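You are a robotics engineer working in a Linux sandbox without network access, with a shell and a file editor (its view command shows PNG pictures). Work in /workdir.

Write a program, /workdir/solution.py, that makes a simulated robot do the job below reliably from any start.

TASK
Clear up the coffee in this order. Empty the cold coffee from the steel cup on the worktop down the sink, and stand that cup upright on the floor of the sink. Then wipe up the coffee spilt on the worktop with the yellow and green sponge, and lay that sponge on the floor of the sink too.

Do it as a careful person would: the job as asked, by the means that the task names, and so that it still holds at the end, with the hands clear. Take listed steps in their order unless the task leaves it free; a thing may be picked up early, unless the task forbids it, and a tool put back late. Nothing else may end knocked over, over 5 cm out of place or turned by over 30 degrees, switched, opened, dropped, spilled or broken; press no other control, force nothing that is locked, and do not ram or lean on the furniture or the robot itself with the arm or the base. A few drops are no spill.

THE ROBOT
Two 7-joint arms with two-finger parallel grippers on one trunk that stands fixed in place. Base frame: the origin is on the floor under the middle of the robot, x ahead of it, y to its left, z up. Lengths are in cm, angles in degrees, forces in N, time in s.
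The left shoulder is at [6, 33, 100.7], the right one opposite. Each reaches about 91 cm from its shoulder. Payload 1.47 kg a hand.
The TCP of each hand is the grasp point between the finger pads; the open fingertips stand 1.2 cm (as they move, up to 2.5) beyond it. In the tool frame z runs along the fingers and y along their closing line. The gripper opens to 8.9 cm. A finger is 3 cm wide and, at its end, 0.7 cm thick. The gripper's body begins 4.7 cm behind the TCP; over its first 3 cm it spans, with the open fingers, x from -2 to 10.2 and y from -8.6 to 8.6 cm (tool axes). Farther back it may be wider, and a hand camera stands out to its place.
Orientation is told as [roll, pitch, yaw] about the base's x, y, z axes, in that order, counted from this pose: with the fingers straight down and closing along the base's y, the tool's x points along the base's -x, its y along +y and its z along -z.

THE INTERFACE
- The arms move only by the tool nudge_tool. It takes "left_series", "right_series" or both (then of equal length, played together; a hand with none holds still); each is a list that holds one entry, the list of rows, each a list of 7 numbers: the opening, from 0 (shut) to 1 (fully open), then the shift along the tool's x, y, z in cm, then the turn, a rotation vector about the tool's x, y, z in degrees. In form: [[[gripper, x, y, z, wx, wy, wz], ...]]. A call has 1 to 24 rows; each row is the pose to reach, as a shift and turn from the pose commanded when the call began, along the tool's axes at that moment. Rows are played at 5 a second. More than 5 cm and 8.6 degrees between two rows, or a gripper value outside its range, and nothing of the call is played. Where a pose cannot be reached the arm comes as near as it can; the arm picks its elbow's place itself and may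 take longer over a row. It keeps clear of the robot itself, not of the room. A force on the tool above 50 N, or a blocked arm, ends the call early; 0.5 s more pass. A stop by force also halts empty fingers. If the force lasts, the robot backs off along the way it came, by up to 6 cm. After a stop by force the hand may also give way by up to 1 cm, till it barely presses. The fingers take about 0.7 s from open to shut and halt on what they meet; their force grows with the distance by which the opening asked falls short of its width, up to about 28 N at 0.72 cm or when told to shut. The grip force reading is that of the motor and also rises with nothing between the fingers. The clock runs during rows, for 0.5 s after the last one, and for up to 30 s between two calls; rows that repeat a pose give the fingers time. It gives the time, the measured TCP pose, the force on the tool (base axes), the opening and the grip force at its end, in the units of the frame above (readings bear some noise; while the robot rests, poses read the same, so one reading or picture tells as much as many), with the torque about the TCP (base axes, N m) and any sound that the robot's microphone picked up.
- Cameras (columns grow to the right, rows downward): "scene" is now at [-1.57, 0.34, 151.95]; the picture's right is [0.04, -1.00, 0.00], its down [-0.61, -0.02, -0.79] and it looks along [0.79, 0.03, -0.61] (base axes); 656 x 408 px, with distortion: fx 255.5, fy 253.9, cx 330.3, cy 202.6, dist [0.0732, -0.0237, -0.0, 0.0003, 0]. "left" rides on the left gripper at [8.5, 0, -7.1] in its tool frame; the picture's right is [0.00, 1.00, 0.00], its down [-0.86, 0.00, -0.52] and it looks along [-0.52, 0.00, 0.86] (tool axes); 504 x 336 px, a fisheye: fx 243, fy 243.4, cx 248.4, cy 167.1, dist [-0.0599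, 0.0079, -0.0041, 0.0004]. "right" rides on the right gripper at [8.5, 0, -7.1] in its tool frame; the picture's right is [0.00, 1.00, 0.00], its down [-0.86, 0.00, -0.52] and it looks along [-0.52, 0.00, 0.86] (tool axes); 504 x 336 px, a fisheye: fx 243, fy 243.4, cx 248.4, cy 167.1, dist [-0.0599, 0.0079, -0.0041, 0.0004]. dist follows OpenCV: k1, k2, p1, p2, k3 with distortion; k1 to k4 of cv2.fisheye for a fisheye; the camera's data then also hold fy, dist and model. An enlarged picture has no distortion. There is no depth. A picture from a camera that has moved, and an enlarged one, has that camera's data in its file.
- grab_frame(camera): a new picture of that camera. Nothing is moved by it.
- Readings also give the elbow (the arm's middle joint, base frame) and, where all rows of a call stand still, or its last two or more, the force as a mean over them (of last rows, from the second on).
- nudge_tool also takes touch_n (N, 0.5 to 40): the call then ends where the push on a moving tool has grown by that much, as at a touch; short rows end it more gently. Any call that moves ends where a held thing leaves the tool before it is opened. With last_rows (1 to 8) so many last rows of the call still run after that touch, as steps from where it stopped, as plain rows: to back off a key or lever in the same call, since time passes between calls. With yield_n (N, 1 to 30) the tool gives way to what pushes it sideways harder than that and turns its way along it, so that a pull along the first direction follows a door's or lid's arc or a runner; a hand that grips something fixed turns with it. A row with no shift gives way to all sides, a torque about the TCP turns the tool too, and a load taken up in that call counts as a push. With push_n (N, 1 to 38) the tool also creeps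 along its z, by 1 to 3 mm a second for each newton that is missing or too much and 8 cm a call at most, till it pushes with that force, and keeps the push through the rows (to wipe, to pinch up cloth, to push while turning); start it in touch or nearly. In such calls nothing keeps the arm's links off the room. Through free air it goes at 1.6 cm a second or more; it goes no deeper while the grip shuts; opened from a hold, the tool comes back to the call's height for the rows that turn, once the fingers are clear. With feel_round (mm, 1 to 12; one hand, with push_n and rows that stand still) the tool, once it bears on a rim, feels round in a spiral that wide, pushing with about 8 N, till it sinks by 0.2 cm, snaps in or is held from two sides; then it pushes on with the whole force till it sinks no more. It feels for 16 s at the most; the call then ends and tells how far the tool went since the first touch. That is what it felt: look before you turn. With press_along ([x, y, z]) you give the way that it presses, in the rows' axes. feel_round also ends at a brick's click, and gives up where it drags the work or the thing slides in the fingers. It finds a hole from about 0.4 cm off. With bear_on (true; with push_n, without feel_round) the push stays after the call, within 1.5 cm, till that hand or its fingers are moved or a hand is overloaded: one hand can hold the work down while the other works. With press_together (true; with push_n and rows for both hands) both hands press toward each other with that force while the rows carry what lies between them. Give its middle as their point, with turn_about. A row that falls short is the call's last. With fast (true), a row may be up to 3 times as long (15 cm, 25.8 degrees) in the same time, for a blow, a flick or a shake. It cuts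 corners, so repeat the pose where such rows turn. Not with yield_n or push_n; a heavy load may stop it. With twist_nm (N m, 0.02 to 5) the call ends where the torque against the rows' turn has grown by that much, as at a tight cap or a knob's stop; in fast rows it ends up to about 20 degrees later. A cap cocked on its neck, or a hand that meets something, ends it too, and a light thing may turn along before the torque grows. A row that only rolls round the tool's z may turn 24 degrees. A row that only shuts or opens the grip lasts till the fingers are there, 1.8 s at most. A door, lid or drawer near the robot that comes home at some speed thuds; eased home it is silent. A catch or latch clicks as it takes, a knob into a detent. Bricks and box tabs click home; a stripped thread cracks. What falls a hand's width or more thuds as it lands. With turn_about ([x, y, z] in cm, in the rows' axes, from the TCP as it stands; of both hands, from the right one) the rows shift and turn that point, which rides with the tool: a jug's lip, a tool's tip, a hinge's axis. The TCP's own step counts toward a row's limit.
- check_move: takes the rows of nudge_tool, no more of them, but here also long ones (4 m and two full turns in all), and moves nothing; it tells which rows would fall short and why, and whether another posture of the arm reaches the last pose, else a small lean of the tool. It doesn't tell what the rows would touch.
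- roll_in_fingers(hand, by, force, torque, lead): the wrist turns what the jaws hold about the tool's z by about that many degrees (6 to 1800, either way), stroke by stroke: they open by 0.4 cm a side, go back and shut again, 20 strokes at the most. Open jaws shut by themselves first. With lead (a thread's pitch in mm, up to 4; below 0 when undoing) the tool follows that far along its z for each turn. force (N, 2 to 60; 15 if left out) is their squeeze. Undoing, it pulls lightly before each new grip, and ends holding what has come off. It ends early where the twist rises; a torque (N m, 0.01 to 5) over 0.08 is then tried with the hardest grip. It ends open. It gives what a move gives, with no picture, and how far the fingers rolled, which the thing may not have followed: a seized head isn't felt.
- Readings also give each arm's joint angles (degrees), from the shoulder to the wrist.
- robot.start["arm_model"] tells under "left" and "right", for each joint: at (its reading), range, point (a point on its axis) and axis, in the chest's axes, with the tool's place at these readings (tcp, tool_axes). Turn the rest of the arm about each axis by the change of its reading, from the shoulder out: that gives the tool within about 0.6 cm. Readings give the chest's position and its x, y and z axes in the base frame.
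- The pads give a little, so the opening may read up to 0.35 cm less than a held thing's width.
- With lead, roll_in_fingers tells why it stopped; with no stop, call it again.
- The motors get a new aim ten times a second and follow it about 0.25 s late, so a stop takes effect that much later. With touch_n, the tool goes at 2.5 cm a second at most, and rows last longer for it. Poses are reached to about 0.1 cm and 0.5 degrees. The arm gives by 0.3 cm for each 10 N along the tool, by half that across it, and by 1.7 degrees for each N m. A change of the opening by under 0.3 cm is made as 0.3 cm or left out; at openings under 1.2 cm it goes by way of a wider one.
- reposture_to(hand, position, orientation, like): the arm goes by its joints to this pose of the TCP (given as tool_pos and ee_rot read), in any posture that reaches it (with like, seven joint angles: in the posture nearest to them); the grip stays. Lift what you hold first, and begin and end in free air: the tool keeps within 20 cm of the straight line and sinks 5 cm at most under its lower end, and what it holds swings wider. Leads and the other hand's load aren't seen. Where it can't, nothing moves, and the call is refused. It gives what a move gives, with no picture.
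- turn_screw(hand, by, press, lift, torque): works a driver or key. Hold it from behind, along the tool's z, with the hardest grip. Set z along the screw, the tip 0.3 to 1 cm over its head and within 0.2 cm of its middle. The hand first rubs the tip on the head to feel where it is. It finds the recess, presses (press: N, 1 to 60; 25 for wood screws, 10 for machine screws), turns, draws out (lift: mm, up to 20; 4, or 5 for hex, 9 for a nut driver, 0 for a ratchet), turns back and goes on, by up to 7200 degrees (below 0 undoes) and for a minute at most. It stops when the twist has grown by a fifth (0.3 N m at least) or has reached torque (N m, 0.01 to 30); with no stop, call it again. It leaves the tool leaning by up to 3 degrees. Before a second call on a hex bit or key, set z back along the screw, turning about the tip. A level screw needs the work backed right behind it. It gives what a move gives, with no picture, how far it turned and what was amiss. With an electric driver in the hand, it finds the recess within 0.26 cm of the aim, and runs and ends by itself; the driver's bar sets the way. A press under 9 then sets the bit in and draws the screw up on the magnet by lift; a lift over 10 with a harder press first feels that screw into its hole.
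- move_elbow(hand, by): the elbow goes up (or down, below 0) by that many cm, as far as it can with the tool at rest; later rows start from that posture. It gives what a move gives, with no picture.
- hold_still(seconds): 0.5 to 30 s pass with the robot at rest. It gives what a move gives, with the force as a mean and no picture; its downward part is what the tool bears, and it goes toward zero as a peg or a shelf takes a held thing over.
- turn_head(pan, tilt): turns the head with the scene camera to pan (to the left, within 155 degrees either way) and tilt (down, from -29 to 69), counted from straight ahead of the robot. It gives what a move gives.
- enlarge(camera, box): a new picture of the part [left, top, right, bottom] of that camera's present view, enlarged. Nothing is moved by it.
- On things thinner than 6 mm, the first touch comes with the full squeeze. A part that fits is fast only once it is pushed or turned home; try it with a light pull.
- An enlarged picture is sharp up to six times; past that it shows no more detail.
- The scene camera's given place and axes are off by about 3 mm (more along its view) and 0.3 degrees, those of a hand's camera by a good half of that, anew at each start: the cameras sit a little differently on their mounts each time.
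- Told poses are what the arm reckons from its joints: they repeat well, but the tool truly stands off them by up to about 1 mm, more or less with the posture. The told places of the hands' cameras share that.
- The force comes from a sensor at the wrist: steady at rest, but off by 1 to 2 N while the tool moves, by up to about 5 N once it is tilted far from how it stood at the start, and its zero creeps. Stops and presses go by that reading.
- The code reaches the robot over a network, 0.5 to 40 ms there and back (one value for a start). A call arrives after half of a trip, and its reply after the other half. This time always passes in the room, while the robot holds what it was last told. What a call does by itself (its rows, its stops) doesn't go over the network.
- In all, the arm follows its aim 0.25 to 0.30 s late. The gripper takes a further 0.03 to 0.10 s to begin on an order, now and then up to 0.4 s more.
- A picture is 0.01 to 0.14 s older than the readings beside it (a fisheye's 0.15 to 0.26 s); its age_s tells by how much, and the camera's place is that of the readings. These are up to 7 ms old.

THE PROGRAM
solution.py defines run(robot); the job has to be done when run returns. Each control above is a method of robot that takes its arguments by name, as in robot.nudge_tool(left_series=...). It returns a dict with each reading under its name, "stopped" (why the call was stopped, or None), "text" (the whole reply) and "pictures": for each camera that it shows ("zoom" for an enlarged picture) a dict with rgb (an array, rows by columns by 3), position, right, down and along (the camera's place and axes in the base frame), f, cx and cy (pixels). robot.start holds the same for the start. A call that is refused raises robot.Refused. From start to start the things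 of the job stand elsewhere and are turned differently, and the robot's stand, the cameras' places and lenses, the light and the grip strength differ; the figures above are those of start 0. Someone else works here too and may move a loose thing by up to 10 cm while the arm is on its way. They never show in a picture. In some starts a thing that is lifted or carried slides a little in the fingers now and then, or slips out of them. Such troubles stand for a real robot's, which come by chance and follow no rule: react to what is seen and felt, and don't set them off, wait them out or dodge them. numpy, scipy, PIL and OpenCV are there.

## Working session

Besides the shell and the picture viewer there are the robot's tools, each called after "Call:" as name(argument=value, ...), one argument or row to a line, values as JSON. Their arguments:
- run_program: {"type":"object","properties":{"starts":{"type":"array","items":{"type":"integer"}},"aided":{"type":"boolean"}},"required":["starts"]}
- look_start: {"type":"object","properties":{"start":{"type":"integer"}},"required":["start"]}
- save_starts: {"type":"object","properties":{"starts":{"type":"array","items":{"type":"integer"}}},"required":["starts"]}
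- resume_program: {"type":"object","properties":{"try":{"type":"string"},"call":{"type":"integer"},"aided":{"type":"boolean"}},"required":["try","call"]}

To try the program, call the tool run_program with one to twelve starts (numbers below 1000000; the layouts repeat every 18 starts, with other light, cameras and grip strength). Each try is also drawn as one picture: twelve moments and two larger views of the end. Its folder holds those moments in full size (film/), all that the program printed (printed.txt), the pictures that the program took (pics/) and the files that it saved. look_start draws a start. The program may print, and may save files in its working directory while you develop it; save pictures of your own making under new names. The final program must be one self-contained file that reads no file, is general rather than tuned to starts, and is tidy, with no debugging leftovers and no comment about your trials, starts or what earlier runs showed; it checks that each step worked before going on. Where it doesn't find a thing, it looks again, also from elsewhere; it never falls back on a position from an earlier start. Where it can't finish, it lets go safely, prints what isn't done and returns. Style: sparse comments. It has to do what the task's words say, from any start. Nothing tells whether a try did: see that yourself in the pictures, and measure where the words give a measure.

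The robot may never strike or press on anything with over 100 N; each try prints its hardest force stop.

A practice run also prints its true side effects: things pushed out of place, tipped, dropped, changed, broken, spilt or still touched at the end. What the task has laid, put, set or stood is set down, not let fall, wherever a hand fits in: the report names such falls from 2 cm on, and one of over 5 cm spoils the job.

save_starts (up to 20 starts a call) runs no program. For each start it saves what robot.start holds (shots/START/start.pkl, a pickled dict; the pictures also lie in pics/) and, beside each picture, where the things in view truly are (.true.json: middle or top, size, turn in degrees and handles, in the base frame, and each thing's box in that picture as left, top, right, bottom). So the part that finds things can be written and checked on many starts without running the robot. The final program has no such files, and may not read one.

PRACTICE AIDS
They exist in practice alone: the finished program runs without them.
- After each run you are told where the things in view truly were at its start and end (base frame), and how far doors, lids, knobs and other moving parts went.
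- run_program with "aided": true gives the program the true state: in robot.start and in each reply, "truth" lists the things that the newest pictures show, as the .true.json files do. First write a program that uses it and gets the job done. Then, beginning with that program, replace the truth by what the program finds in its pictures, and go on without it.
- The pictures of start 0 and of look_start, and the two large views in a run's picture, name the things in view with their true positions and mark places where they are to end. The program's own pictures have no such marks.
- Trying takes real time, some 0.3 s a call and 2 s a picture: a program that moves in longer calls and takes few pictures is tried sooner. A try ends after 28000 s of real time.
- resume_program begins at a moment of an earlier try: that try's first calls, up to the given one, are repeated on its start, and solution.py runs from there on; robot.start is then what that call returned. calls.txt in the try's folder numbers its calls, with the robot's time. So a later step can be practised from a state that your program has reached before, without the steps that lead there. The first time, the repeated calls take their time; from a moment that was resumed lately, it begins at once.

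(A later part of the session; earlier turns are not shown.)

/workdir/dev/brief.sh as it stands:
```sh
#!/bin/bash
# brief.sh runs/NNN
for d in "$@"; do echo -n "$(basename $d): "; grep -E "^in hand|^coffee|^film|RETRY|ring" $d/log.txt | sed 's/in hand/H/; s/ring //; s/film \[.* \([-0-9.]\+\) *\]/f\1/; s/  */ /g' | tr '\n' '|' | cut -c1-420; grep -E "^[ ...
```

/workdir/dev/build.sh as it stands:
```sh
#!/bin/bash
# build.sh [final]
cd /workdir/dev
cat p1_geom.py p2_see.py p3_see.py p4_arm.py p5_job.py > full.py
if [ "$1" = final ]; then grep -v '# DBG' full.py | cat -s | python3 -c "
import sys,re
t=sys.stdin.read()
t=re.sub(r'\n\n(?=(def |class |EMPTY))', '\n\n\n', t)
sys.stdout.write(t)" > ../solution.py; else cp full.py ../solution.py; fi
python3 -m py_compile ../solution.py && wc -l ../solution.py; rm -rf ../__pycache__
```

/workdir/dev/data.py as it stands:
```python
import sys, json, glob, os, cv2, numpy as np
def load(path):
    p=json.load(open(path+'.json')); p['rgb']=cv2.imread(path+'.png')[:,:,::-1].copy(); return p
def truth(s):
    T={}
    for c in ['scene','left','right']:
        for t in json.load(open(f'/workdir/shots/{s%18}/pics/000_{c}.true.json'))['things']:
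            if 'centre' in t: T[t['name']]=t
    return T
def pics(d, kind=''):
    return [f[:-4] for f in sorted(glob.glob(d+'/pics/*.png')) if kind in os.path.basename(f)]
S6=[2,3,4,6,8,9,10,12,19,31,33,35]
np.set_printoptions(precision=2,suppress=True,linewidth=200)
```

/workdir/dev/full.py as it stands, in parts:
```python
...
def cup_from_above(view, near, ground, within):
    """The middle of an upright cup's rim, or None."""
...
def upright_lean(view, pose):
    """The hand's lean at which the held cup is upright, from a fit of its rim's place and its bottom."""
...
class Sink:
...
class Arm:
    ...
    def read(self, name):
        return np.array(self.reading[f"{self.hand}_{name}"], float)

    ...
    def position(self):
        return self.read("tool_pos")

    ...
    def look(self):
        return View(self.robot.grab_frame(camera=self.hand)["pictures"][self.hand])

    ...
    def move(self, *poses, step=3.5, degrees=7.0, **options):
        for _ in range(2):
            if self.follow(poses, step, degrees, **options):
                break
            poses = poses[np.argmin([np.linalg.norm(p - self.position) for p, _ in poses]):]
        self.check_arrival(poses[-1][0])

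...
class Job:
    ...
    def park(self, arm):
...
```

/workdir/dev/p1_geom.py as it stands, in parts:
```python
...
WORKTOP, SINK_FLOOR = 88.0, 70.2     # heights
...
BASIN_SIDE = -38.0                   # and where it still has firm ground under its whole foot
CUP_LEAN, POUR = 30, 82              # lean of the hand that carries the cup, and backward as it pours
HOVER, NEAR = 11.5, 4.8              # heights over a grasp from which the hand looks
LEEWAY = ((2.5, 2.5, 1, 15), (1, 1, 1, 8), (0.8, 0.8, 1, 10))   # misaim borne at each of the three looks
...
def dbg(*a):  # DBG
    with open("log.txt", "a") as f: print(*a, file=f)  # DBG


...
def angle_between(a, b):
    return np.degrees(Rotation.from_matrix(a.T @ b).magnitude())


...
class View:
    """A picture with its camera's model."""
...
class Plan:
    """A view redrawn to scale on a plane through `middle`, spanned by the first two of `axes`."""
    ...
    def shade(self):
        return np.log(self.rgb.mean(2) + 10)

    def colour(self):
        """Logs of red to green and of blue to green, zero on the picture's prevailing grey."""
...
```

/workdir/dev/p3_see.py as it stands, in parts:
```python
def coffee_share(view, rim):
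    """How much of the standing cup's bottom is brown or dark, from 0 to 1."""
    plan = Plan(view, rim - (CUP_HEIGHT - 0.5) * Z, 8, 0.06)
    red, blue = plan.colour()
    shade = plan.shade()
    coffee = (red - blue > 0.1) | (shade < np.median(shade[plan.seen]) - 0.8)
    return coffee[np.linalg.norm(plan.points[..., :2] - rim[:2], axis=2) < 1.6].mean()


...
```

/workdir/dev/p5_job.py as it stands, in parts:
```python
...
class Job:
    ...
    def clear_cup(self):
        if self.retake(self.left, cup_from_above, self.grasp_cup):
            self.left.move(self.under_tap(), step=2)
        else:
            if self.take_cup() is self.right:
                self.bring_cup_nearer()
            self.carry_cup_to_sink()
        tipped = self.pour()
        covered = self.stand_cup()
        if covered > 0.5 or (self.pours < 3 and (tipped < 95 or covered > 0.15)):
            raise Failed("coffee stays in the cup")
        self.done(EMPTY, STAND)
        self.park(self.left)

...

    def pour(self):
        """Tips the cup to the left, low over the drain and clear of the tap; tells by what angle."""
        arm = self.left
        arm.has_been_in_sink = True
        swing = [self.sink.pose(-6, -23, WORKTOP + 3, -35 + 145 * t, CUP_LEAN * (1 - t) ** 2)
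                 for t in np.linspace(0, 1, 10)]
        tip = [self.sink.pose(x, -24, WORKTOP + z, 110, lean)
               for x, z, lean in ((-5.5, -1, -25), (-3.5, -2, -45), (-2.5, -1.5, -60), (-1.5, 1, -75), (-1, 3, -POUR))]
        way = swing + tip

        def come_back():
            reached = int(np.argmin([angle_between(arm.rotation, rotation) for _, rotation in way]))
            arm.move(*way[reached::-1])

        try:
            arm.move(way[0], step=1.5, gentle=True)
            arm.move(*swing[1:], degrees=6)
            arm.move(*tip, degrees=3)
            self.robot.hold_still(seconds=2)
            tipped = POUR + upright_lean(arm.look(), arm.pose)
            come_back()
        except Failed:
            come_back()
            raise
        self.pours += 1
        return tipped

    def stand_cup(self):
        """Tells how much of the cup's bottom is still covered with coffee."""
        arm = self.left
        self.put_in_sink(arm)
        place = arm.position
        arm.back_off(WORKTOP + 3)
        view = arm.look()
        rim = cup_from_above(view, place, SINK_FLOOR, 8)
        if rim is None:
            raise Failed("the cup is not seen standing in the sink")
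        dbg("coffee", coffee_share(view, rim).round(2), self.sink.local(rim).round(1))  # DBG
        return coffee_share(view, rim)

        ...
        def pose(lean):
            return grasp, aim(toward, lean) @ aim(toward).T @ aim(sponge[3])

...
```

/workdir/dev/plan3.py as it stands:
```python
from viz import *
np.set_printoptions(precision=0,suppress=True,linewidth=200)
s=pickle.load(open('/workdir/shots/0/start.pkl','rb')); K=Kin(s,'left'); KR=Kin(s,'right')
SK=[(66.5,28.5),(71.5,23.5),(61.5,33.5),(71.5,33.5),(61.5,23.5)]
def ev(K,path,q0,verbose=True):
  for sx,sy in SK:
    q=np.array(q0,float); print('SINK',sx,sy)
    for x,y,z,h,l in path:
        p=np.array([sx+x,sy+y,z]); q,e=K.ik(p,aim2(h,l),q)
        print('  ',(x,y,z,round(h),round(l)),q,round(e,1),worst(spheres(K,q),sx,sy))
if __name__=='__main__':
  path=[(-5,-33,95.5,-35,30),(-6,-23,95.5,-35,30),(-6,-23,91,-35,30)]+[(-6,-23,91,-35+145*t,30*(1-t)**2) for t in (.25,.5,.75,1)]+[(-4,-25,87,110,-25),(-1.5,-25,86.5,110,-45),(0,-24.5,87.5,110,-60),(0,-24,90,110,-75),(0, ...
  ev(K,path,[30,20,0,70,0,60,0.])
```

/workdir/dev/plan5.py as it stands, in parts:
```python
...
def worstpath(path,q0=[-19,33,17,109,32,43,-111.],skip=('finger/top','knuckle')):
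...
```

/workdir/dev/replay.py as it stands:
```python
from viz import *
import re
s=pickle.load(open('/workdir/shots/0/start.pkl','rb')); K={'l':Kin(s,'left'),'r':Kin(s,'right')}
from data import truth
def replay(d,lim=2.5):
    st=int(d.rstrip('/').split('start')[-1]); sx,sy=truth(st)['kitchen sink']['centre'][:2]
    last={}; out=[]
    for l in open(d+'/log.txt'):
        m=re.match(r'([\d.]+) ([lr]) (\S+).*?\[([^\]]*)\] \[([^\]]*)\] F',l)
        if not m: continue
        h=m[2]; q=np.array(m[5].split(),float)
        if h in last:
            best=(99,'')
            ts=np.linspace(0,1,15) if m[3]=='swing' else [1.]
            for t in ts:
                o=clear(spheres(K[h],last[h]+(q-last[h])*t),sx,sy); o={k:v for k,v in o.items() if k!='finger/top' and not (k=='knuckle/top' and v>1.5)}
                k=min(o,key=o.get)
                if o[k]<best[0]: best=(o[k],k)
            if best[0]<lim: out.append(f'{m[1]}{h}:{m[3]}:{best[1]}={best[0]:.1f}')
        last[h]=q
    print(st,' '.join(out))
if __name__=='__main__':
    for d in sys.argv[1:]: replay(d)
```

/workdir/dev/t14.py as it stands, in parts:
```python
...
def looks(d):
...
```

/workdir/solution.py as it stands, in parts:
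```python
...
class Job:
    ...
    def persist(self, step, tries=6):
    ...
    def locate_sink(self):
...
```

```bash
cd /workdir/dev; cat > t17.py <<'E'
from t14 import *
def stats(v,rim):
    plan=S.Plan(v,rim-7*S.Z,8,0.06); red,blue=plan.colour(); shade=plan.shade()
    c=np.linalg.norm(plan.points[...,:2]-rim[:2],axis=2)<1.6
    dark=shade<np.median(shade[plan.seen])-0.8
    return np.array([(((red-blue)>t)|dark)[c].mean() for t in (0.1,0.2,0.3,0.4)]+[dark[c].mean(),np.median((red-blue)[c])])
for d in ('018_start135','018_start132','016_start127'):
    for p,v,rim in looks('/workdir/runs/'+d):
        print(d,p[-8:],v.position[2].round(),stats(v,rim))
print('full')
for d in sorted(glob.glob('/workdir/runs/018_*')):
    v=S.View(load(pics(d,'left')[2])); st=int(d.split('start')[-1]); 
    rim=S.cup_from_above(v,v.position+v.axes[2]*(95.5-v.position[2])/v.axes[2,2],88,10)
    if rim is not None: print(d[-3:],stats(v,rim))
E
python3 t17.py; cat > plan7.py <<'E'
from plan5 import *
q0=[-2,32,5,111,102,68,36.]
print(worstpath([(-1,-24,91,110,-82),(-1.5,-24,97,110,-92),(-2,-24,101.5,110,-102)],q0,skip=('finger/top',)))
ev(K,[(-1,-24,91,110,-82),(-1.5,-24,97,110,-92),(-2,-24,101.5,110,-102)],q0)
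E
python3 plan7.py
```

```text
018_start135 042_left 98.0 [0.65 0.23 0.05 0.01 0.   0.13]
018_start135 050_left 104.0 [0.6  0.12 0.01 0.   0.   0.12]
018_start135 052_left 98.0 [0.62 0.26 0.08 0.01 0.   0.13]
018_start135 078_left 98.0 [0.53 0.3  0.16 0.12 0.11 0.1 ]
018_start135 085_left 101.0 [0.62 0.2  0.02 0.   0.   0.13]
018_start135 092_left 104.0 [0.63 0.15 0.02 0.   0.   0.12]
018_start135 094_left 98.0 [0.62 0.25 0.07 0.01 0.   0.13]
018_start135 124_left 101.0 [0.61 0.2  0.03 0.   0.   0.12]
018_start135 131_left 104.0 [0.66 0.17 0.03 0.   0.   0.12]
018_start135 133_left 98.0 [0.63 0.26 0.08 0.02 0.   0.13]
018_start135 155_left 98.0 [0.66 0.31 0.15 0.12 0.12 0.13]
018_start135 162_left 101.0 [0.63 0.2  0.03 0.   0.   0.13]
018_start135 169_left 104.0 [0.67 0.2  0.02 0.   0.   0.14]
018_start135 171_left 97.0 [0.6  0.24 0.08 0.01 0.   0.12]
018_start135 199_left 100.0 [0.61 0.2  0.04 0.01 0.   0.12]
018_start135 206_left 104.0 [0.62 0.17 0.02 0.   0.   0.12]
018_start135 208_left 98.0 [0.63 0.25 0.08 0.02 0.   0.13]
018_start135 236_left 100.0 [0.6  0.2  0.04 0.   0.   0.12]
018_start132 043_left 99.0 [0.06 0.01 0.   0.   0.   0.01]
018_start132 050_left 104.0 [ 0.05  0.    0.    0.    0.   -0.01]
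018_start132 053_left 98.0 [ 0.07  0.    0.    0.    0.   -0.  ]
018_start132 085_left 101.0 [0.07 0.   0.   0.   0.   0.  ]
016_start127 043_left 99.0 [0.1  0.01 0.   0.   0.   0.03]
016_start127 051_left 104.0 [0.09 0.   0.   0.   0.   0.01]
016_start127 053_left 97.0 [0.07 0.   0.   0.   0.   0.  ]
016_start127 085_left 100.0 [ 0.06  0.    0.    0.    0.   -0.  ]
016_start127 093_left 104.0 [0.07 0.   0.   0.   0.   0.  ]
016_start127 095_left 98.0 [ 0.07  0.    0.    0.    0.   -0.  ]
016_start127 125_left 101.0 [0.08 0.   0.   0.   0.   0.  ]
full
131 [1.   1.   1.   1.   1.   0.27]
132 [1.   1.   1.   1.   1.   0.24]
133 [1.   1.   1.   1.   1.   0.34]
134 [1.   1.   1.   1.   1.   0.28]
135 [1.  1.  1.  1.  1.  0.3]
136 [1.  1.  1.  1.  1.  0.3]
137 [1.   1.   1.   1.   1.   0.29]
138 [1.   1.   1.   1.   1.   0.31]
139 [1.   1.   1.   1.   1.   0.32]
140 [1.   1.   1.   1.   1.   0.27]
141 [1.   1.   1.   1.   1.   0.31]
142 [1.   1.   1.   1.   1.   0.36]
['4.9 hand/top@-24,91', '4.2 wrist+1/top@-24,91', '4.9 hand/top@-24,91', '4.0 wrist+1/top@-24,91', '4.9 hand/top@-24,91']
SINK 66.5 28.5
   (-1, -24, 91, 110, -82) [  3.  33.   8. 108. 106.  62.  36.] 0.0 hand/top:4.9 wrist+1/top:5.0 knuckle/top:5.7
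   (-1.5, -24, 97, 110, -92) [ -0.  30.  10. 111. 111.  70.  35.] 0.0 hand/top:5.8 wrist+1/top:6.9 box/spout:6.9
   (-2, -24, 101.5, 110, -102) [ -3.  29.  12. 112. 116.  79.  33.] 0.0 hand/top:5.8 box/spout:6.2 hand/spout:6.8
SINK 71.5 23.5
   (-1, -24, 91, 110, -82) [  8.  43.   9.  93. 106.  57.  41.] 0.0 wrist+1/top:4.2 hand/top:4.9 knuckle/top:5.7
   (-1.5, -24, 97, 110, -92) [  4.  39.  12.  95. 111.  64.  38.] 0.0 hand/top:5.8 wrist+1/top:6.3 box/spout:6.9
   (-2, -24, 101.5, 110, -102) [  1.  38.  15.  97. 117.  71.  35.] 0.0 hand/top:5.8 box/spout:6.2 hand/spout:6.8
SINK 61.5 33.5
   (-1, -24, 91, 110, -82) [ -2.  25.   6. 121. 104.  68.  32.] 0.0 hand/top:4.9 wrist+1/top:5.5 knuckle/top:5.7
   (-1.5, -24, 97, 110, -92) [ -5.  22.   8. 123. 108.  77.  32.] 0.0 hand/top:5.8 box/spout:6.9 wrist+1/top:7.2
   (-2, -24, 101.5, 110, -102) [ -7.  21.   9. 125. 113.  86.  31.] 0.0 hand/top:5.8 box/spout:6.2 hand/spout:6.8
SINK 71.5 33.5
   (-1, -24, 91, 110, -82) [ -0.  40.   5.  97. 100.  66.  42.] 0.0 wrist+1/top:4.0 hand/top:4.9 knuckle/top:5.7
   (-1.5, -24, 97, 110, -92) [ -4.  36.   7. 100. 105.  73.  40.] 0.0 hand/top:5.8 wrist+1/top:6.0 box/spout:6.9
   (-2, -24, 101.5, 110, -102) [ -7.  36.  10. 101. 110.  80.  39.] 0.0 hand/top:5.8 box/spout:6.2 wrist+1/top:6.4
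SINK 61.5 23.5
   (-1, -24, 91, 110, -82) [  6.  28.  12. 116. 114.  59.  30.] 0.0 hand/top:4.9 knuckle/top:5.7 wrist+1/top:5.8
   (-1.5, -24, 97, 110, -92) [  3.  24.  13. 119. 118.  67.  29.] 0.0 hand/top:5.8 box/spout:6.9 wrist-1/spout:7.1
   (-2, -24, 101.5, 110, -102) [  1.  23.  15. 121. 122.  76.  27.] 0.0 hand/top:5.8 box/spout:6.2 hand/spout:6.8
```

```bash
cd /workdir/dev; python3 - <<'E'
t=open('p5_job.py').read()
old=t[t.index('    def pour(self):'):t.index('    def stand_cup(self):')]
new='''    def pour(self):
        """Tips the cup to the left, low over the drain and clear of the tap; tells by what angle."""
        arm = self.left
        arm.has_been_in_sink = True
        swing = [self.sink.pose(-6, -23, WORKTOP + 3, -35 + 145 * t, CUP_LEAN * (1 - t) ** 2)
                 for t in np.linspace(0, 1, 10)]
        tip, farther = ([self.sink.pose(x, -24, WORKTOP + z, 110, -lean) for x, z, lean in stage] for stage in POUR)
        way = swing + tip + farther

        def drain(poses):
            arm.move(*poses, degrees=3)
            self.robot.hold_still(seconds=2)
            return angle_between(arm.rotation, swing[-1][1]) + upright_lean(arm.look(), arm.pose)

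        def come_back():
            reached = int(np.argmin([angle_between(arm.rotation, rotation) for _, rotation in way]))
            arm.move(*way[reached::-1])

        try:
            arm.move(way[0], step=1.5, gentle=True)
            arm.move(*swing[1:], degrees=6)
            tipped = drain(tip)
            if tipped < 103:   # it has turned in the fingers
                tipped = drain(farther)
            come_back()
        except Failed:
            come_back()
            raise
        self.pours += 1
        dbg("tipped", tipped)  # DBG
        return tipped

'''
t=t.replace(old,new)
t=t.replace("if covered > 0.5 or (self.pours < 3 and (tipped < 95 or covered > 0.15)):","if covered > 0.3 or (tipped < 95 and self.pours < 3):")
open('p5_job.py','w').write(t)
g=open('p1_geom.py').read()
g=g.replace('''CUP_LEAN, POUR = 30, 82              # lean of the hand that carries the cup, and backward as it pours
''','''CUP_LEAN = 30                        # lean of the hand that carries the cup
POUR = (((-5.5, -1, 25), (-3.5, -2, 45), (-2.5, -1.5, 60), (-1.5, 1, 75), (-1, 3, 82)),
        ((-1.5, 9, 92), (-2, 13.5, 102)))   # two stages of x in the basin, height over the worktop and backward lean
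''')
open('p1_geom.py','w').write(g)
s=open('p3_see.py').read()
s=s.replace('"""How much of the standing cup\'s bottom is brown or dark, from 0 to 1."""','"""How much of the standing cup\'s bottom lies under a brown or dark pool, from 0 to 1."""').replace("(red - blue > 0.1) | (shade <","(red - blue > 0.3) | (shade <")
open('p3_see.py','w').write(s)
E
grep -n POUR p?_*.py; ./build.sh; sed -i 's/^grep/grep/; s/\^in hand|/^in hand|^tipped|/' brief.sh
```

```text
p1_geom.py:21:POUR = (((-5.5, -1, 25), (-3.5, -2, 45), (-2.5, -1.5, 60), (-1.5, 1, 75), (-1, 3, 82)),
p5_job.py:248:        tip, farther = ([self.sink.pose(x, -24, WORKTOP + z, 110, -lean) for x, z, lean in stage] for stage in POUR)
926 ../solution.py
```

Call:
run_program(
  starts=[135,132,127],
)

```text
start 135: the program ran to its end; ended at 164 s after 77 calls; force stops 0; side effects: none; picture: runs/019_start135/film.png
truly, at the start (base frame, cm): steel cup middle [65.6, -14.7, 91.8], turned 12.0 degrees; kitchen sink middle [66.5, 23.5, 78.5], turned -90.0 degrees; kitchen sink top [62.0, 23.5, 70.2], turned -90.0 degrees; sponge middle [65.5, -52.1, 89.6]; green rag middle [51.0, -20.1, 88.1], its own corners [[44.5, -14.1, 88.1], [47.8, -28.4, 88.1], [57.5, -26.1, 88.1], [54.1, -11.9, 88.1]], 100% lying open; tap spout middle [77.3, 11.8, 113.6], turned to 0.0 degrees (shut -35.0, open 70.0)
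truly, at the end (base frame, cm): steel cup middle [61.0, 26.4, 74.0], turned -22.0 degrees; kitchen sink middle [66.5, 23.5, 78.5], turned -90.0 degrees; kitchen sink top [62.0, 23.5, 70.2], turned -90.0 degrees; sponge middle [59.4, 1.7, 71.8]; pink rimmed food box middle [59.0, 64.3, 96.9], turned -90.0 degrees; mint dish cloth middle [60.2, 65.8, 97.9], its own corners [[52.9, 69.2, 101.5], [54.0, 61.0, 93.2], [64.4, 61.7, 101.7], [66.0, 68.8, 101.0]], 71% lying open; steel rice bowl middle [56.5, 75.5, 95.4], turned -90.0 degrees; drinking flask cap middle [69.5, 72.8, 109.4], turned -90.0 degrees; steel cup middle [55.0, 86.5, 96.5], turned -90.0 degrees
truly, parts that move: tap spout turns from -35 (shut) to 70 (open) degrees: 0 at the start, 0 to 0 on the way, 0 at the end; tap lever turns from 0 (shut) to 55 (open) degrees: 0 at the start, 0 to 0 on the way, 0 at the end; dish soap pump slides from 0 (shut) to 12 (open) mm: -0 at the start, -0 to -0 on the way, -0 at the end; right sink cupboard door turns from 0 (shut) to 100 (open) degrees: 0 at the start, 0 to 0 on the way, 0 at the end; left sink cupboard door turns from 0 (shut) to 100 (open) degrees: 0 at the start, 0 to 0 on the way, 0 at the end; top kitchen drawer slides from 0 (shut) to 400 (open) mm: 0 at the start, 0 to 0 on the way, 0 at the end
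All done.

start 132: the program ran to its end; ended at 167 s after 79 calls; force stops 0; side effects: none; picture: runs/019_start132/film.png
truly, at the start (base frame, cm): steel cup middle [64.8, -8.5, 91.8], turned 0.0 degrees; kitchen sink middle [66.5, 28.5, 78.5], turned -90.0 degrees; kitchen sink top [62.0, 28.5, 70.2], turned -90.0 degrees; sponge middle [68.1, -37.1, 89.6]; green rag middle [51.0, -15.1, 88.1], its own corners [[44.5, -9.1, 88.1], [47.8, -23.4, 88.1], [57.5, -21.1, 88.1], [54.1, -6.9, 88.1]], 100% lying open; tap spout middle [77.3, 16.8, 113.6], turned to 0.0 degrees (shut -35.0, open 70.0)
truly, at the end (base frame, cm): steel cup middle [61.1, 32.0, 74.0], turned -57.0 degrees; kitchen sink middle [66.5, 28.5, 78.5], turned -90.0 degrees; kitchen sink top [62.0, 28.5, 70.2], turned -90.0 degrees; sponge middle [59.7, 6.5, 71.8]; pink rimmed food box middle [59.0, 69.3, 96.9], turned -90.0 degrees; mint dish cloth middle [60.2, 70.8, 97.9], its own corners [[52.9, 74.2, 101.5], [54.0, 66.0, 93.2], [64.4, 66.7, 101.7], [66.0, 73.8, 101.0]], 71% lying open; steel rice bowl middle [56.5, 80.5, 95.4], turned -90.0 degrees
truly, parts that move: tap spout turns from -35 (shut) to 70 (open) degrees: 0 at the start, 0 to 0 on the way, 0 at the end; tap lever turns from 0 (shut) to 55 (open) degrees: 0 at the start, 0 to 0 on the way, 0 at the end; dish soap pump slides from 0 (shut) to 12 (open) mm: -0 at the start, -0 to -0 on the way, -0 at the end; right sink cupboard door turns from 0 (shut) to 100 (open) degrees: 0 at the start, 0 to 0 on the way, 0 at the end; left sink cupboard door turns from 0 (shut) to 100 (open) degrees: 0 at the start, 0 to 0 on the way, 0 at the end; top kitchen drawer slides from 0 (shut) to 400 (open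) mm: 0 at the start, 0 to 0 on the way, 0 at the end
All done.

start 127: the program ran to its end; ended at 167 s after 80 calls; force stops 0; side effects: none; picture: runs/019_start127/film.png
truly, at the start (base frame, cm): steel cup middle [68.8, -14.2, 91.8], turned 113.0 degrees; kitchen sink middle [66.5, 28.5, 78.5], turned -90.0 degrees; kitchen sink top [62.0, 28.5, 70.2], turned -90.0 degrees; sponge middle [59.4, -52.5, 89.6]; green rag middle [51.0, -15.1, 88.1], its own corners [[44.5, -9.1, 88.1], [47.8, -23.4, 88.1], [57.5, -21.1, 88.1], [54.1, -6.9, 88.1]], 100% lying open; tap spout middle [77.3, 16.8, 113.6], turned to 0.0 degrees (shut -35.0, open 70.0)
truly, at the end (base frame, cm): steel cup middle [60.9, 31.4, 74.0], turned 80.0 degrees; kitchen sink middle [66.5, 28.5, 78.5], turned -90.0 degrees; kitchen sink top [62.0, 28.5, 70.2], turned -90.0 degrees; sponge middle [59.6, 6.5, 71.8]; pink rimmed food box middle [59.0, 69.3, 96.9], turned -90.0 degrees; mint dish cloth middle [60.2, 70.8, 97.9], its own corners [[52.9, 74.2, 101.5], [54.0, 66.0, 93.2], [64.4, 66.7, 101.7], [66.0, 73.8, 101.0]], 71% lying open; steel rice bowl middle [56.5, 80.5, 95.4], turned -90.0 degrees
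truly, parts that move: tap spout turns from -35 (shut) to 70 (open) degrees: 0 at the start, 0 to 0 on the way, 0 at the end; tap lever turns from 0 (shut) to 55 (open) degrees: 0 at the start, 0 to 0 on the way, 0 at the end; top kitchen drawer slides from 0 (shut) to 400 (open) mm: 0 at the start, 0 to 0 on the way, 0 at the end; dish soap pump slides from 0 (shut) to 12 (open) mm: -0 at the start, -0 to -0 on the way, -0 at the end; right sink cupboard door turns from 0 (shut) to 100 (open) degrees: 0 at the start, 0 to 0 on the way, 0 at the end; left sink cupboard door turns from 0 (shut) to 100 (open) degrees: 0 at the start, 0 to 0 on the way, 0 at the end
All done.
```

```bash
cd /workdir/dev; ./brief.sh ../runs/019_*; python3 t14.py ../runs/019_*; python3 replay.py ../runs/019_*
```

```text
019_start127:  0.75| 0.74| 0.63|H [-1.5 -0.1 0.4 33. ] 0.37|tipped 115.30120712345234|H [-1.7 0.1 0.7 22. ] 0.26| 0.85|coffee 0.0 [-5.1 3.4 77.7]|f0.065|f0.019|
   grip 7.0/18.8 .. 6.8/18.6
019_start132:  0.67| 0.69| 0.59|H [-0.5 0. -2.3 23. ] 0.36|tipped 105.10253713272596|H [-0.8 0. -2.2 22. ] 0.33| 0.84|coffee 0.0 [-5. 3.7 77.7]|f0.066|f0.024|
   grip 7.24/22.8 .. 6.88/21.7
019_start135:  0.77| 0.63| 0.55|H [-0.1 0.1 -2.1 28. ] 0.39|tipped 110.01047279849732|H [-0.2 0.1 -2.2 28. ] 0.36| 0.86|coffee 0.0 [-5.2 3.2 77.7]|f0.075|f0.021|
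   grip 7.33/24.1 .. 7.15/24.0
s/019_start127/pics/046_left [ 61.4  30.1 100.7] 0.0 brown 0.0 dark 0.0 tint -0.0 shade 0.36
s/019_start132/pics/042_left [ 61.2  31.1 100.7] 0.0 brown 0.0 dark 0.0 tint -0.0 shade 0.32
s/019_start135/pics/042_left [ 60.6  29.3 101.3] 0.0 brown 0.0 dark 0.0 tint -0.0 shade 0.4
127 
132 
135 
```

View /workdir/dev/v/a.png

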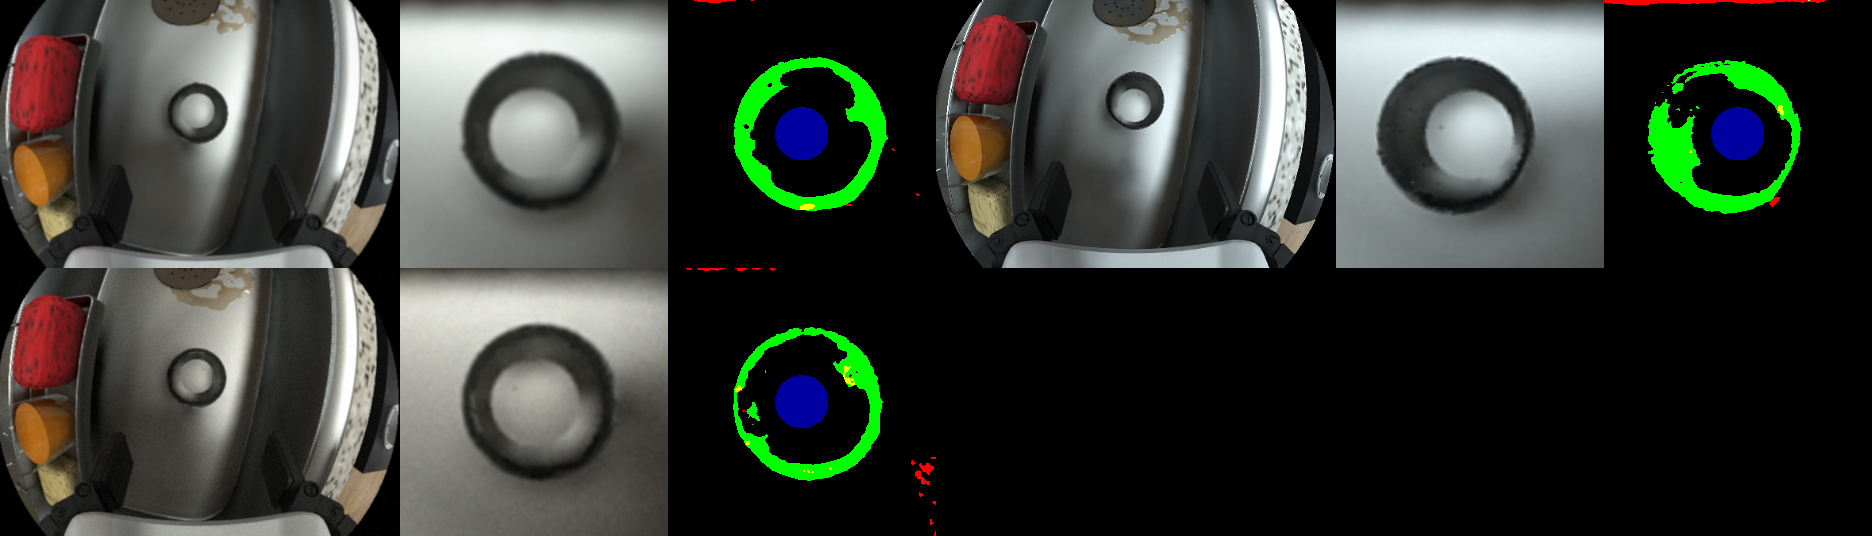

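```bash
cd /workdir/dev; sed -n 14,34p ../runs/018_start135/calls.txt; cat inject.py | head -40; cp full.py /tmp/t.py; cat >> /tmp/t.py <<'E'


def run(robot):
    job = Job(robot)
    job.sink = Sink((66.5, 23.5), 0)
    arm = job.left
    arm.grip, arm.load = 0.0, "cup"
    real = arm.move
    skip = [3]
    def move(*a, **k):
        if skip[0]:
            skip[0] -= 1
            return
        real(*a, **k)
    arm.move = move
    print("tipped", job.pour())
    print("covered", job.stand_cup())
    job.park(arm)
E
cp /tmp/t.py ../solution.py
```

```text
14 22.3 s nudge_tool
15 24.4 s nudge_tool
16 26.0 s nudge_tool
17 29.2 s nudge_tool
18 32.5 s nudge_tool
19 35.9 s nudge_tool
20 39.2 s nudge_tool
21 41.7 s hold_still
22 41.8 s grab_frame
23 47.2 s nudge_tool
24 51.4 s nudge_tool
25 53.5 s nudge_tool
26 53.6 s grab_frame
27 56.5 s nudge_tool
28 61.0 s nudge_tool
29 64.5 s nudge_tool
30 65.5 s nudge_tool
31 67.6 s nudge_tool
32 67.6 s grab_frame
33 68.7 s nudge_tool
34 70.6 s nudge_tool


KEYS = {0: [37.4, 11.67, 118.32], 1: [37.05, 12.6, 118.89], 2: [36.62, 13.77, 121.65], 3: [37.9, 9.87, 120.0], 4: [35.95, 15.62, 119.3], 5: [30.8, 8.73, 125.74], 6: [35.62, 16.25, 123.25], 7: [37.98, 9.54, 119.49], 8: [46.0, 4.92, 123.81], 9: [37.88, 9.99, 117.14], 10: [37.69, 10.35, 120.38], 11: [31.32, 6.81, 123.68], 12: [36.84, 13.02, 124.31], 13: [36.79, 13.43, 119.82], 14: [31.65, 5.34, 123.16], 15: [36.49, 14.36, 115.26], 16: [37.08, 12.55, 122.36], 17: [37.25, 11.92, 116.58]}
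SCEN = {11:'A',13:'B',14:'C',15:'D',16:'E',17:'F',0:'G',3:'H',10:'I',9:'G'}
_run, _play = run, Arm.play
_cands, _sponge = cup_candidates, find_sponge
STATE = {}
def drop(arm, up):
    STATE['done'] = True
    dbg("INJECT", STATE['s'])
    grip = arm.grip
    d = (up * Z) @ arm.rotation
    rows = [[1,0,0,0,0,0,0]]*3 + [[1,*(d/2),0,0,0],[1,*d,0,0,0],[grip,*d,0,0,0],[grip,*d,0,0,0],[grip,*d,0,0,0],[grip,*d,0,0,0]]
    arm.reading = arm.robot.nudge_tool(**{arm.hand+'_series':[[list(map(float,r)) for r in rows]]})
    _play(arm, arm.position[None], arm.rotation[None])
def play(arm, positions, rotations, **o):
    s = STATE['s']
    if arm.load and not STATE.get('done'):
        key = arm.hand + arm.load
        n = STATE[key] = STATE.get(key, 0) + 1
        if s=='A' and key=='rightsponge' and n==2: drop(arm, 4)
        if s=='B' and key=='rightsponge' and n==5: drop(arm, 4)
        if s=='C' and key=='rightsponge' and 'touch_n' in o and arm.has_been_in_sink: drop(arm, 0)
        if s=='D' and key=='rightsponge' and arm.has_been_in_sink and arm.position[1] > STATE['job'].sink.middle[1]-40:
            k=len(positions)*3//5; _play(arm, positions[:k], rotations[:k]); drop(arm, 0)
        if s=='E' and key=='leftcup' and n==2: drop(arm, 7)
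        if s=='F' and key=='leftcup' and n==6: drop(arm, 0)
        if s=='H' and key=='rightcup' and n==3: drop(arm, 7)
        if s=='I' and key=='leftcup' and 'touch_n' in o: drop(arm, 0)
    _play(arm, positions, rotations, **o)
Arm.play = play
def cup_candidates(view, *a):
    r = _cands(view, *a)
    return [r[0] + (-5, -8, 0)] + r[1:] if STATE['s']=='G' else r
def find_sponge(view, *a):
    r = _sponge(view, *a)
    return r + (-6, 7, 0, 25) if STATE['s']=='G' and r is not None and not view.fisheye else r
_init = Job.__init__
def init(self, robot):
    _init(self, robot); STATE['job'] = self
```

Call:
resume_program(
  try="018_start135",
  call=20,
)

```text
start 135: the program ran to its end; ended at 79 s after 18 calls; force stops 0; side effects: spare sponge was laid on the spill, not wiped over it; picture: runs/020_start135/film.png
truly, at the start (base frame, cm): steel cup middle [65.6, -14.7, 91.8], turned 12.0 degrees; kitchen sink middle [66.5, 23.5, 78.5], turned -90.0 degrees; kitchen sink top [62.0, 23.5, 70.2], turned -90.0 degrees; sponge middle [65.5, -52.1, 89.6]; green rag middle [51.0, -20.1, 88.1], its own corners [[44.5, -14.1, 88.1], [47.8, -28.4, 88.1], [57.5, -26.1, 88.1], [54.1, -11.9, 88.1]], 100% lying open; tap spout middle [77.3, 11.8, 113.6], turned to 0.0 degrees (shut -35.0, open 70.0)
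truly, at the end (base frame, cm): steel cup middle [61.7, 26.4, 74.0], turned -14.0 degrees; kitchen sink middle [66.5, 23.5, 78.5], turned -90.0 degrees; kitchen sink top [62.0, 23.5, 70.2], turned -90.0 degrees; sponge middle [65.5, -52.1, 89.6]; pink rimmed food box middle [59.0, 64.3, 96.9], turned -90.0 degrees; mint dish cloth middle [60.2, 65.8, 97.9], its own corners [[52.9, 69.2, 101.5], [54.0, 61.0, 93.2], [64.4, 61.7, 101.7], [66.0, 68.8, 101.0]], 71% lying open; steel rice bowl middle [56.5, 75.5, 95.4], turned -90.0 degrees; drinking flask cap middle [69.5, 72.8, 109.4], turned -90.0 degrees; steel cup middle [55.0, 86.5, 96.5], turned -90.0 degrees
truly, parts that move: tap spout turns from -35 (shut) to 70 (open) degrees: 0 at the start, 0 to 0 on the way, 0 at the end; tap lever turns from 0 (shut) to 55 (open) degrees: 0 at the start, 0 to 0 on the way, 0 at the end; dish soap pump slides from 0 (shut) to 12 (open) mm: -0 at the start, -0 to -0 on the way, -0 at the end; right sink cupboard door turns from 0 (shut) to 100 (open) degrees: 0 at the start, 0 to 0 on the way, 0 at the end; left sink cupboard door turns from 0 (shut) to 100 (open) degrees: 0 at the start, 0 to 0 on the way, 0 at the end
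tipped 101.10014108186293
covered 0.0076370170709793355
```

```bash
cd /workdir/dev; cp /tmp/t.py /tmp/t_full.py; cat >> /tmp/t_full.py <<'E'
    job.locate_sink()
    job.persist(job.clear_spill)
    print(job.to_do)
E
cp /tmp/t_full.py ../solution.py; python3 t14.py ../runs/020_*; ls ../runs/020_start135/pics ../runs/020_start135/film
```

```text
s/020_start135/pics/047_left [63.2 17.1 98. ] 0.01 brown 0.02 dark 0.0 tint 0.0 shade 0.22
../runs/020_start135/film:
00_0s.png
01_7s.png
02_13s.png
03_24s.png
04_32s.png
05_39s.png
06_45s.png
07_53s.png
08_60s.png
09_74s.png
10_79s.png
11_79s.png

../runs/020_start135/pics:
029_left.json
029_left.png
033_left.json
033_left.png
039_left.json
039_left.png
047_left.json
047_left.png
```

Call:
resume_program(
  try="018_start135",
  call=20,
)

```text
start 135: the program ran to its end; ended at 177 s after 62 calls; force stops 0; side effects: none; picture: runs/021_start135/film.png
truly, at the start (base frame, cm): steel cup middle [65.6, -14.7, 91.8], turned 12.0 degrees; kitchen sink middle [66.5, 23.5, 78.5], turned -90.0 degrees; kitchen sink top [62.0, 23.5, 70.2], turned -90.0 degrees; sponge middle [65.5, -52.1, 89.6]; green rag middle [51.0, -20.1, 88.1], its own corners [[44.5, -14.1, 88.1], [47.8, -28.4, 88.1], [57.5, -26.1, 88.1], [54.1, -11.9, 88.1]], 100% lying open; tap spout middle [77.3, 11.8, 113.6], turned to 0.0 degrees (shut -35.0, open 70.0)
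truly, at the end (base frame, cm): steel cup middle [61.6, 26.4, 74.0], turned -16.0 degrees; kitchen sink middle [66.5, 23.5, 78.5], turned -90.0 degrees; kitchen sink top [62.0, 23.5, 70.2], turned -90.0 degrees; sponge middle [59.3, 1.8, 71.8]; pink rimmed food box middle [59.0, 64.3, 96.9], turned -90.0 degrees; mint dish cloth middle [60.2, 65.8, 97.9], its own corners [[52.9, 69.2, 101.5], [54.0, 61.0, 93.2], [64.4, 61.7, 101.7], [66.0, 68.8, 101.0]], 71% lying open; steel rice bowl middle [56.5, 75.5, 95.4], turned -90.0 degrees; drinking flask cap middle [69.5, 72.8, 109.4], turned -90.0 degrees; steel cup middle [55.0, 86.5, 96.5], turned -90.0 degrees
truly, parts that move: tap spout turns from -35 (shut) to 70 (open) degrees: 0 at the start, 0 to 0 on the way, 0 at the end; tap lever turns from 0 (shut) to 55 (open) degrees: 0 at the start, 0 to 0 on the way, 0 at the end; dish soap pump slides from 0 (shut) to 12 (open) mm: -0 at the start, -0 to -0 on the way, -0 at the end; left sink cupboard door turns from 0 (shut) to 100 (open) degrees: 0 at the start, 0 to 0 on the way, 0 at the end; right sink cupboard door turns from 0 (shut) to 100 (open) degrees: 0 at the start, 0 to 0 on the way, 0 at the end; top kitchen drawer slides from 0 (shut) to 400 (open) mm: 0 at the start, 0 to 0 on the way, 0 at the end
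tipped 101.19740648489474
covered 0.0031446540880503146
['empty the cup down the sink', 'stand the cup in the sink']
```

```bash
cd /workdir; printf 'def run(robot):\n    robot.hold_still(seconds=1)\n' > solution.py
```

```text
(no output)
```

Call:
resume_program(
  try="018_start135",
  call=2,
)

```text
start 135: the program ran to its end; ended at 8 s after 1 calls; force stops 0; side effects: spare sponge was laid on the spill, not wiped over it; picture: runs/022_start135/film.png
truly, at the start (base frame, cm): steel cup middle [65.6, -14.7, 91.8], turned 12.0 degrees; kitchen sink middle [66.5, 23.5, 78.5], turned -90.0 degrees; kitchen sink top [62.0, 23.5, 70.2], turned -90.0 degrees; sponge middle [65.5, -52.1, 89.6]; green rag middle [51.0, -20.1, 88.1], its own corners [[44.5, -14.1, 88.1], [47.8, -28.4, 88.1], [57.5, -26.1, 88.1], [54.1, -11.9, 88.1]], 100% lying open; tap spout middle [77.3, 11.8, 113.6], turned to 0.0 degrees (shut -35.0, open 70.0)
truly, at the end (base frame, cm): steel cup middle [65.6, -14.7, 91.8], turned 12.0 degrees; kitchen sink middle [66.5, 23.5, 78.5], turned -90.0 degrees; kitchen sink top [62.0, 23.5, 70.2], turned -90.0 degrees; sponge middle [65.5, -52.1, 89.6]; pink rimmed food box middle [59.0, 64.3, 96.9], turned -90.0 degrees; mint dish cloth middle [60.2, 65.8, 97.9], its own corners [[52.9, 69.2, 101.5], [54.0, 61.0, 93.2], [64.4, 61.7, 101.7], [66.0, 68.8, 101.0]], 71% lying open; steel rice bowl middle [56.5, 75.5, 95.4], turned -90.0 degrees; drinking flask cap middle [69.5, 72.8, 109.4], turned -90.0 degrees; steel cup middle [55.0, 86.5, 96.5], turned -90.0 degrees
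truly, parts that move: tap spout turns from -35 (shut) to 70 (open) degrees: 0 at the start, 0 to 0 on the way, 0 at the end
```

Call:
resume_program(
  try="018_start135",
  call=20,
)

```text
start 135: the program ran to its end; ended at 41 s after 1 calls; force stops 0; side effects: steel cup tipped; steel cup is still touched; spare sponge was laid on the spill, not wiped over it; picture: runs/023_start135/film.png
truly, at the start (base frame, cm): steel cup middle [65.6, -14.7, 91.8], turned 12.0 degrees; kitchen sink middle [66.5, 23.5, 78.5], turned -90.0 degrees; kitchen sink top [62.0, 23.5, 70.2], turned -90.0 degrees; sponge middle [65.5, -52.1, 89.6]; green rag middle [51.0, -20.1, 88.1], its own corners [[44.5, -14.1, 88.1], [47.8, -28.4, 88.1], [57.5, -26.1, 88.1], [54.1, -11.9, 88.1]], 100% lying open; tap spout middle [77.3, 11.8, 113.6], turned to 0.0 degrees (shut -35.0, open 70.0)
truly, at the end (base frame, cm): steel cup middle [65.2, -2.0, 91.5], turned -165.0 degrees; kitchen sink middle [66.5, 23.5, 78.5], turned -90.0 degrees; kitchen sink top [62.0, 23.5, 70.2], turned -90.0 degrees; sponge middle [65.5, -52.1, 89.6]; tap lever middle [86.5, -1.0, 96.0], turned to 0.0 degrees (shut 0.0, open 55.0); green rag middle [51.0, -20.1, 88.1], its own corners [[44.5, -14.1, 88.1], [47.8, -28.4, 88.1], [57.5, -26.1, 88.1], [54.1, -11.9, 88.1]], 100% lying open; tap spout middle [77.3, 11.8, 113.6], turned to 0.0 degrees (shut -35.0, open 70.0); red crochet scrubber middle [77.5, 25.0, 85.8]; scourer bowl middle [85.1, -28.8, 91.2], turned -90.0 degrees; steel scourer middle [85.1, -28.8, 90.1], turned -90.0 degrees; dish soap dispenser middle [77.5, 34.5, 89.3], turned -90.0 degrees; dish soap pump middle [76.0, 34.5, 99.8], slid to -0.0 (shut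 0.0, open 1.2); long spoon middle [92.0, 29.0, 99.3], turned -90.0 degrees; utensil saucer middle [95.0, 29.0, 88.7], turned -90.0 degrees; floral utensil pot middle [95.0, 29.0, 95.9], turned -90.0 degrees; long spoon middle [93.6, 28.7, 99.3], turned -90.0 degrees
truly, parts that move: tap spout turns from -35 (shut) to 70 (open) degrees: 0 at the start, 0 to 0 on the way, 0 at the end; tap lever turns from 0 (shut) to 55 (open) degrees: 0 at the start, 0 to 0 on the way, 0 at the end; dish soap pump slides from 0 (shut) to 12 (open) mm: -0 at the start, -0 to -0 on the way, -0 at the end
```

```bash
cd /workdir/dev; ./build.sh final; awk 'length>120' ../solution.py; grep -c dbg ../solution.py; cp ../solution.py final_b.py
```

```text
907 ../solution.py
0
```

```bash
cd /workdir; cmp solution.py dev/final_b.py && echo same; grep -n "def pour" -A32 solution.py
```

```text
same
741:    def pour(self):
742-        """Tips the cup to the left, low over the drain and clear of the tap; tells by what angle."""
743-        arm = self.left
744-        arm.has_been_in_sink = True
745-        swing = [self.sink.pose(-6, -23, WORKTOP + 3, -35 + 145 * t, CUP_LEAN * (1 - t) ** 2)
746-                 for t in np.linspace(0, 1, 10)]
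747-        tip, farther = ([self.sink.pose(x, -24, WORKTOP + z, 110, -lean) for x, z, lean in stage] for stage in POUR)
748-        way = swing + tip + farther
749-
750-        def drain(poses):
751-            arm.move(*poses, degrees=3)
752-            self.robot.hold_still(seconds=2)
753-            return angle_between(arm.rotation, swing[-1][1]) + upright_lean(arm.look(), arm.pose)
754-
755-        def come_back():
756-            reached = int(np.argmin([angle_between(arm.rotation, rotation) for _, rotation in way]))
757-            arm.move(*way[reached::-1])
758-
759-        try:
760-            arm.move(way[0], step=1.5, gentle=True)
761-            arm.move(*swing[1:], degrees=6)
762-            tipped = drain(tip)
763-            if tipped < 103:   # it has turned in the fingers
764-                tipped = drain(farther)
765-            come_back()
766-        except Failed:
767-            come_back()
768-            raise
769-        self.pours += 1
770-        return tipped
771-
772-    def stand_cup(self):
773-        """Tells how much of the cup's bottom is still covered with coffee."""
```

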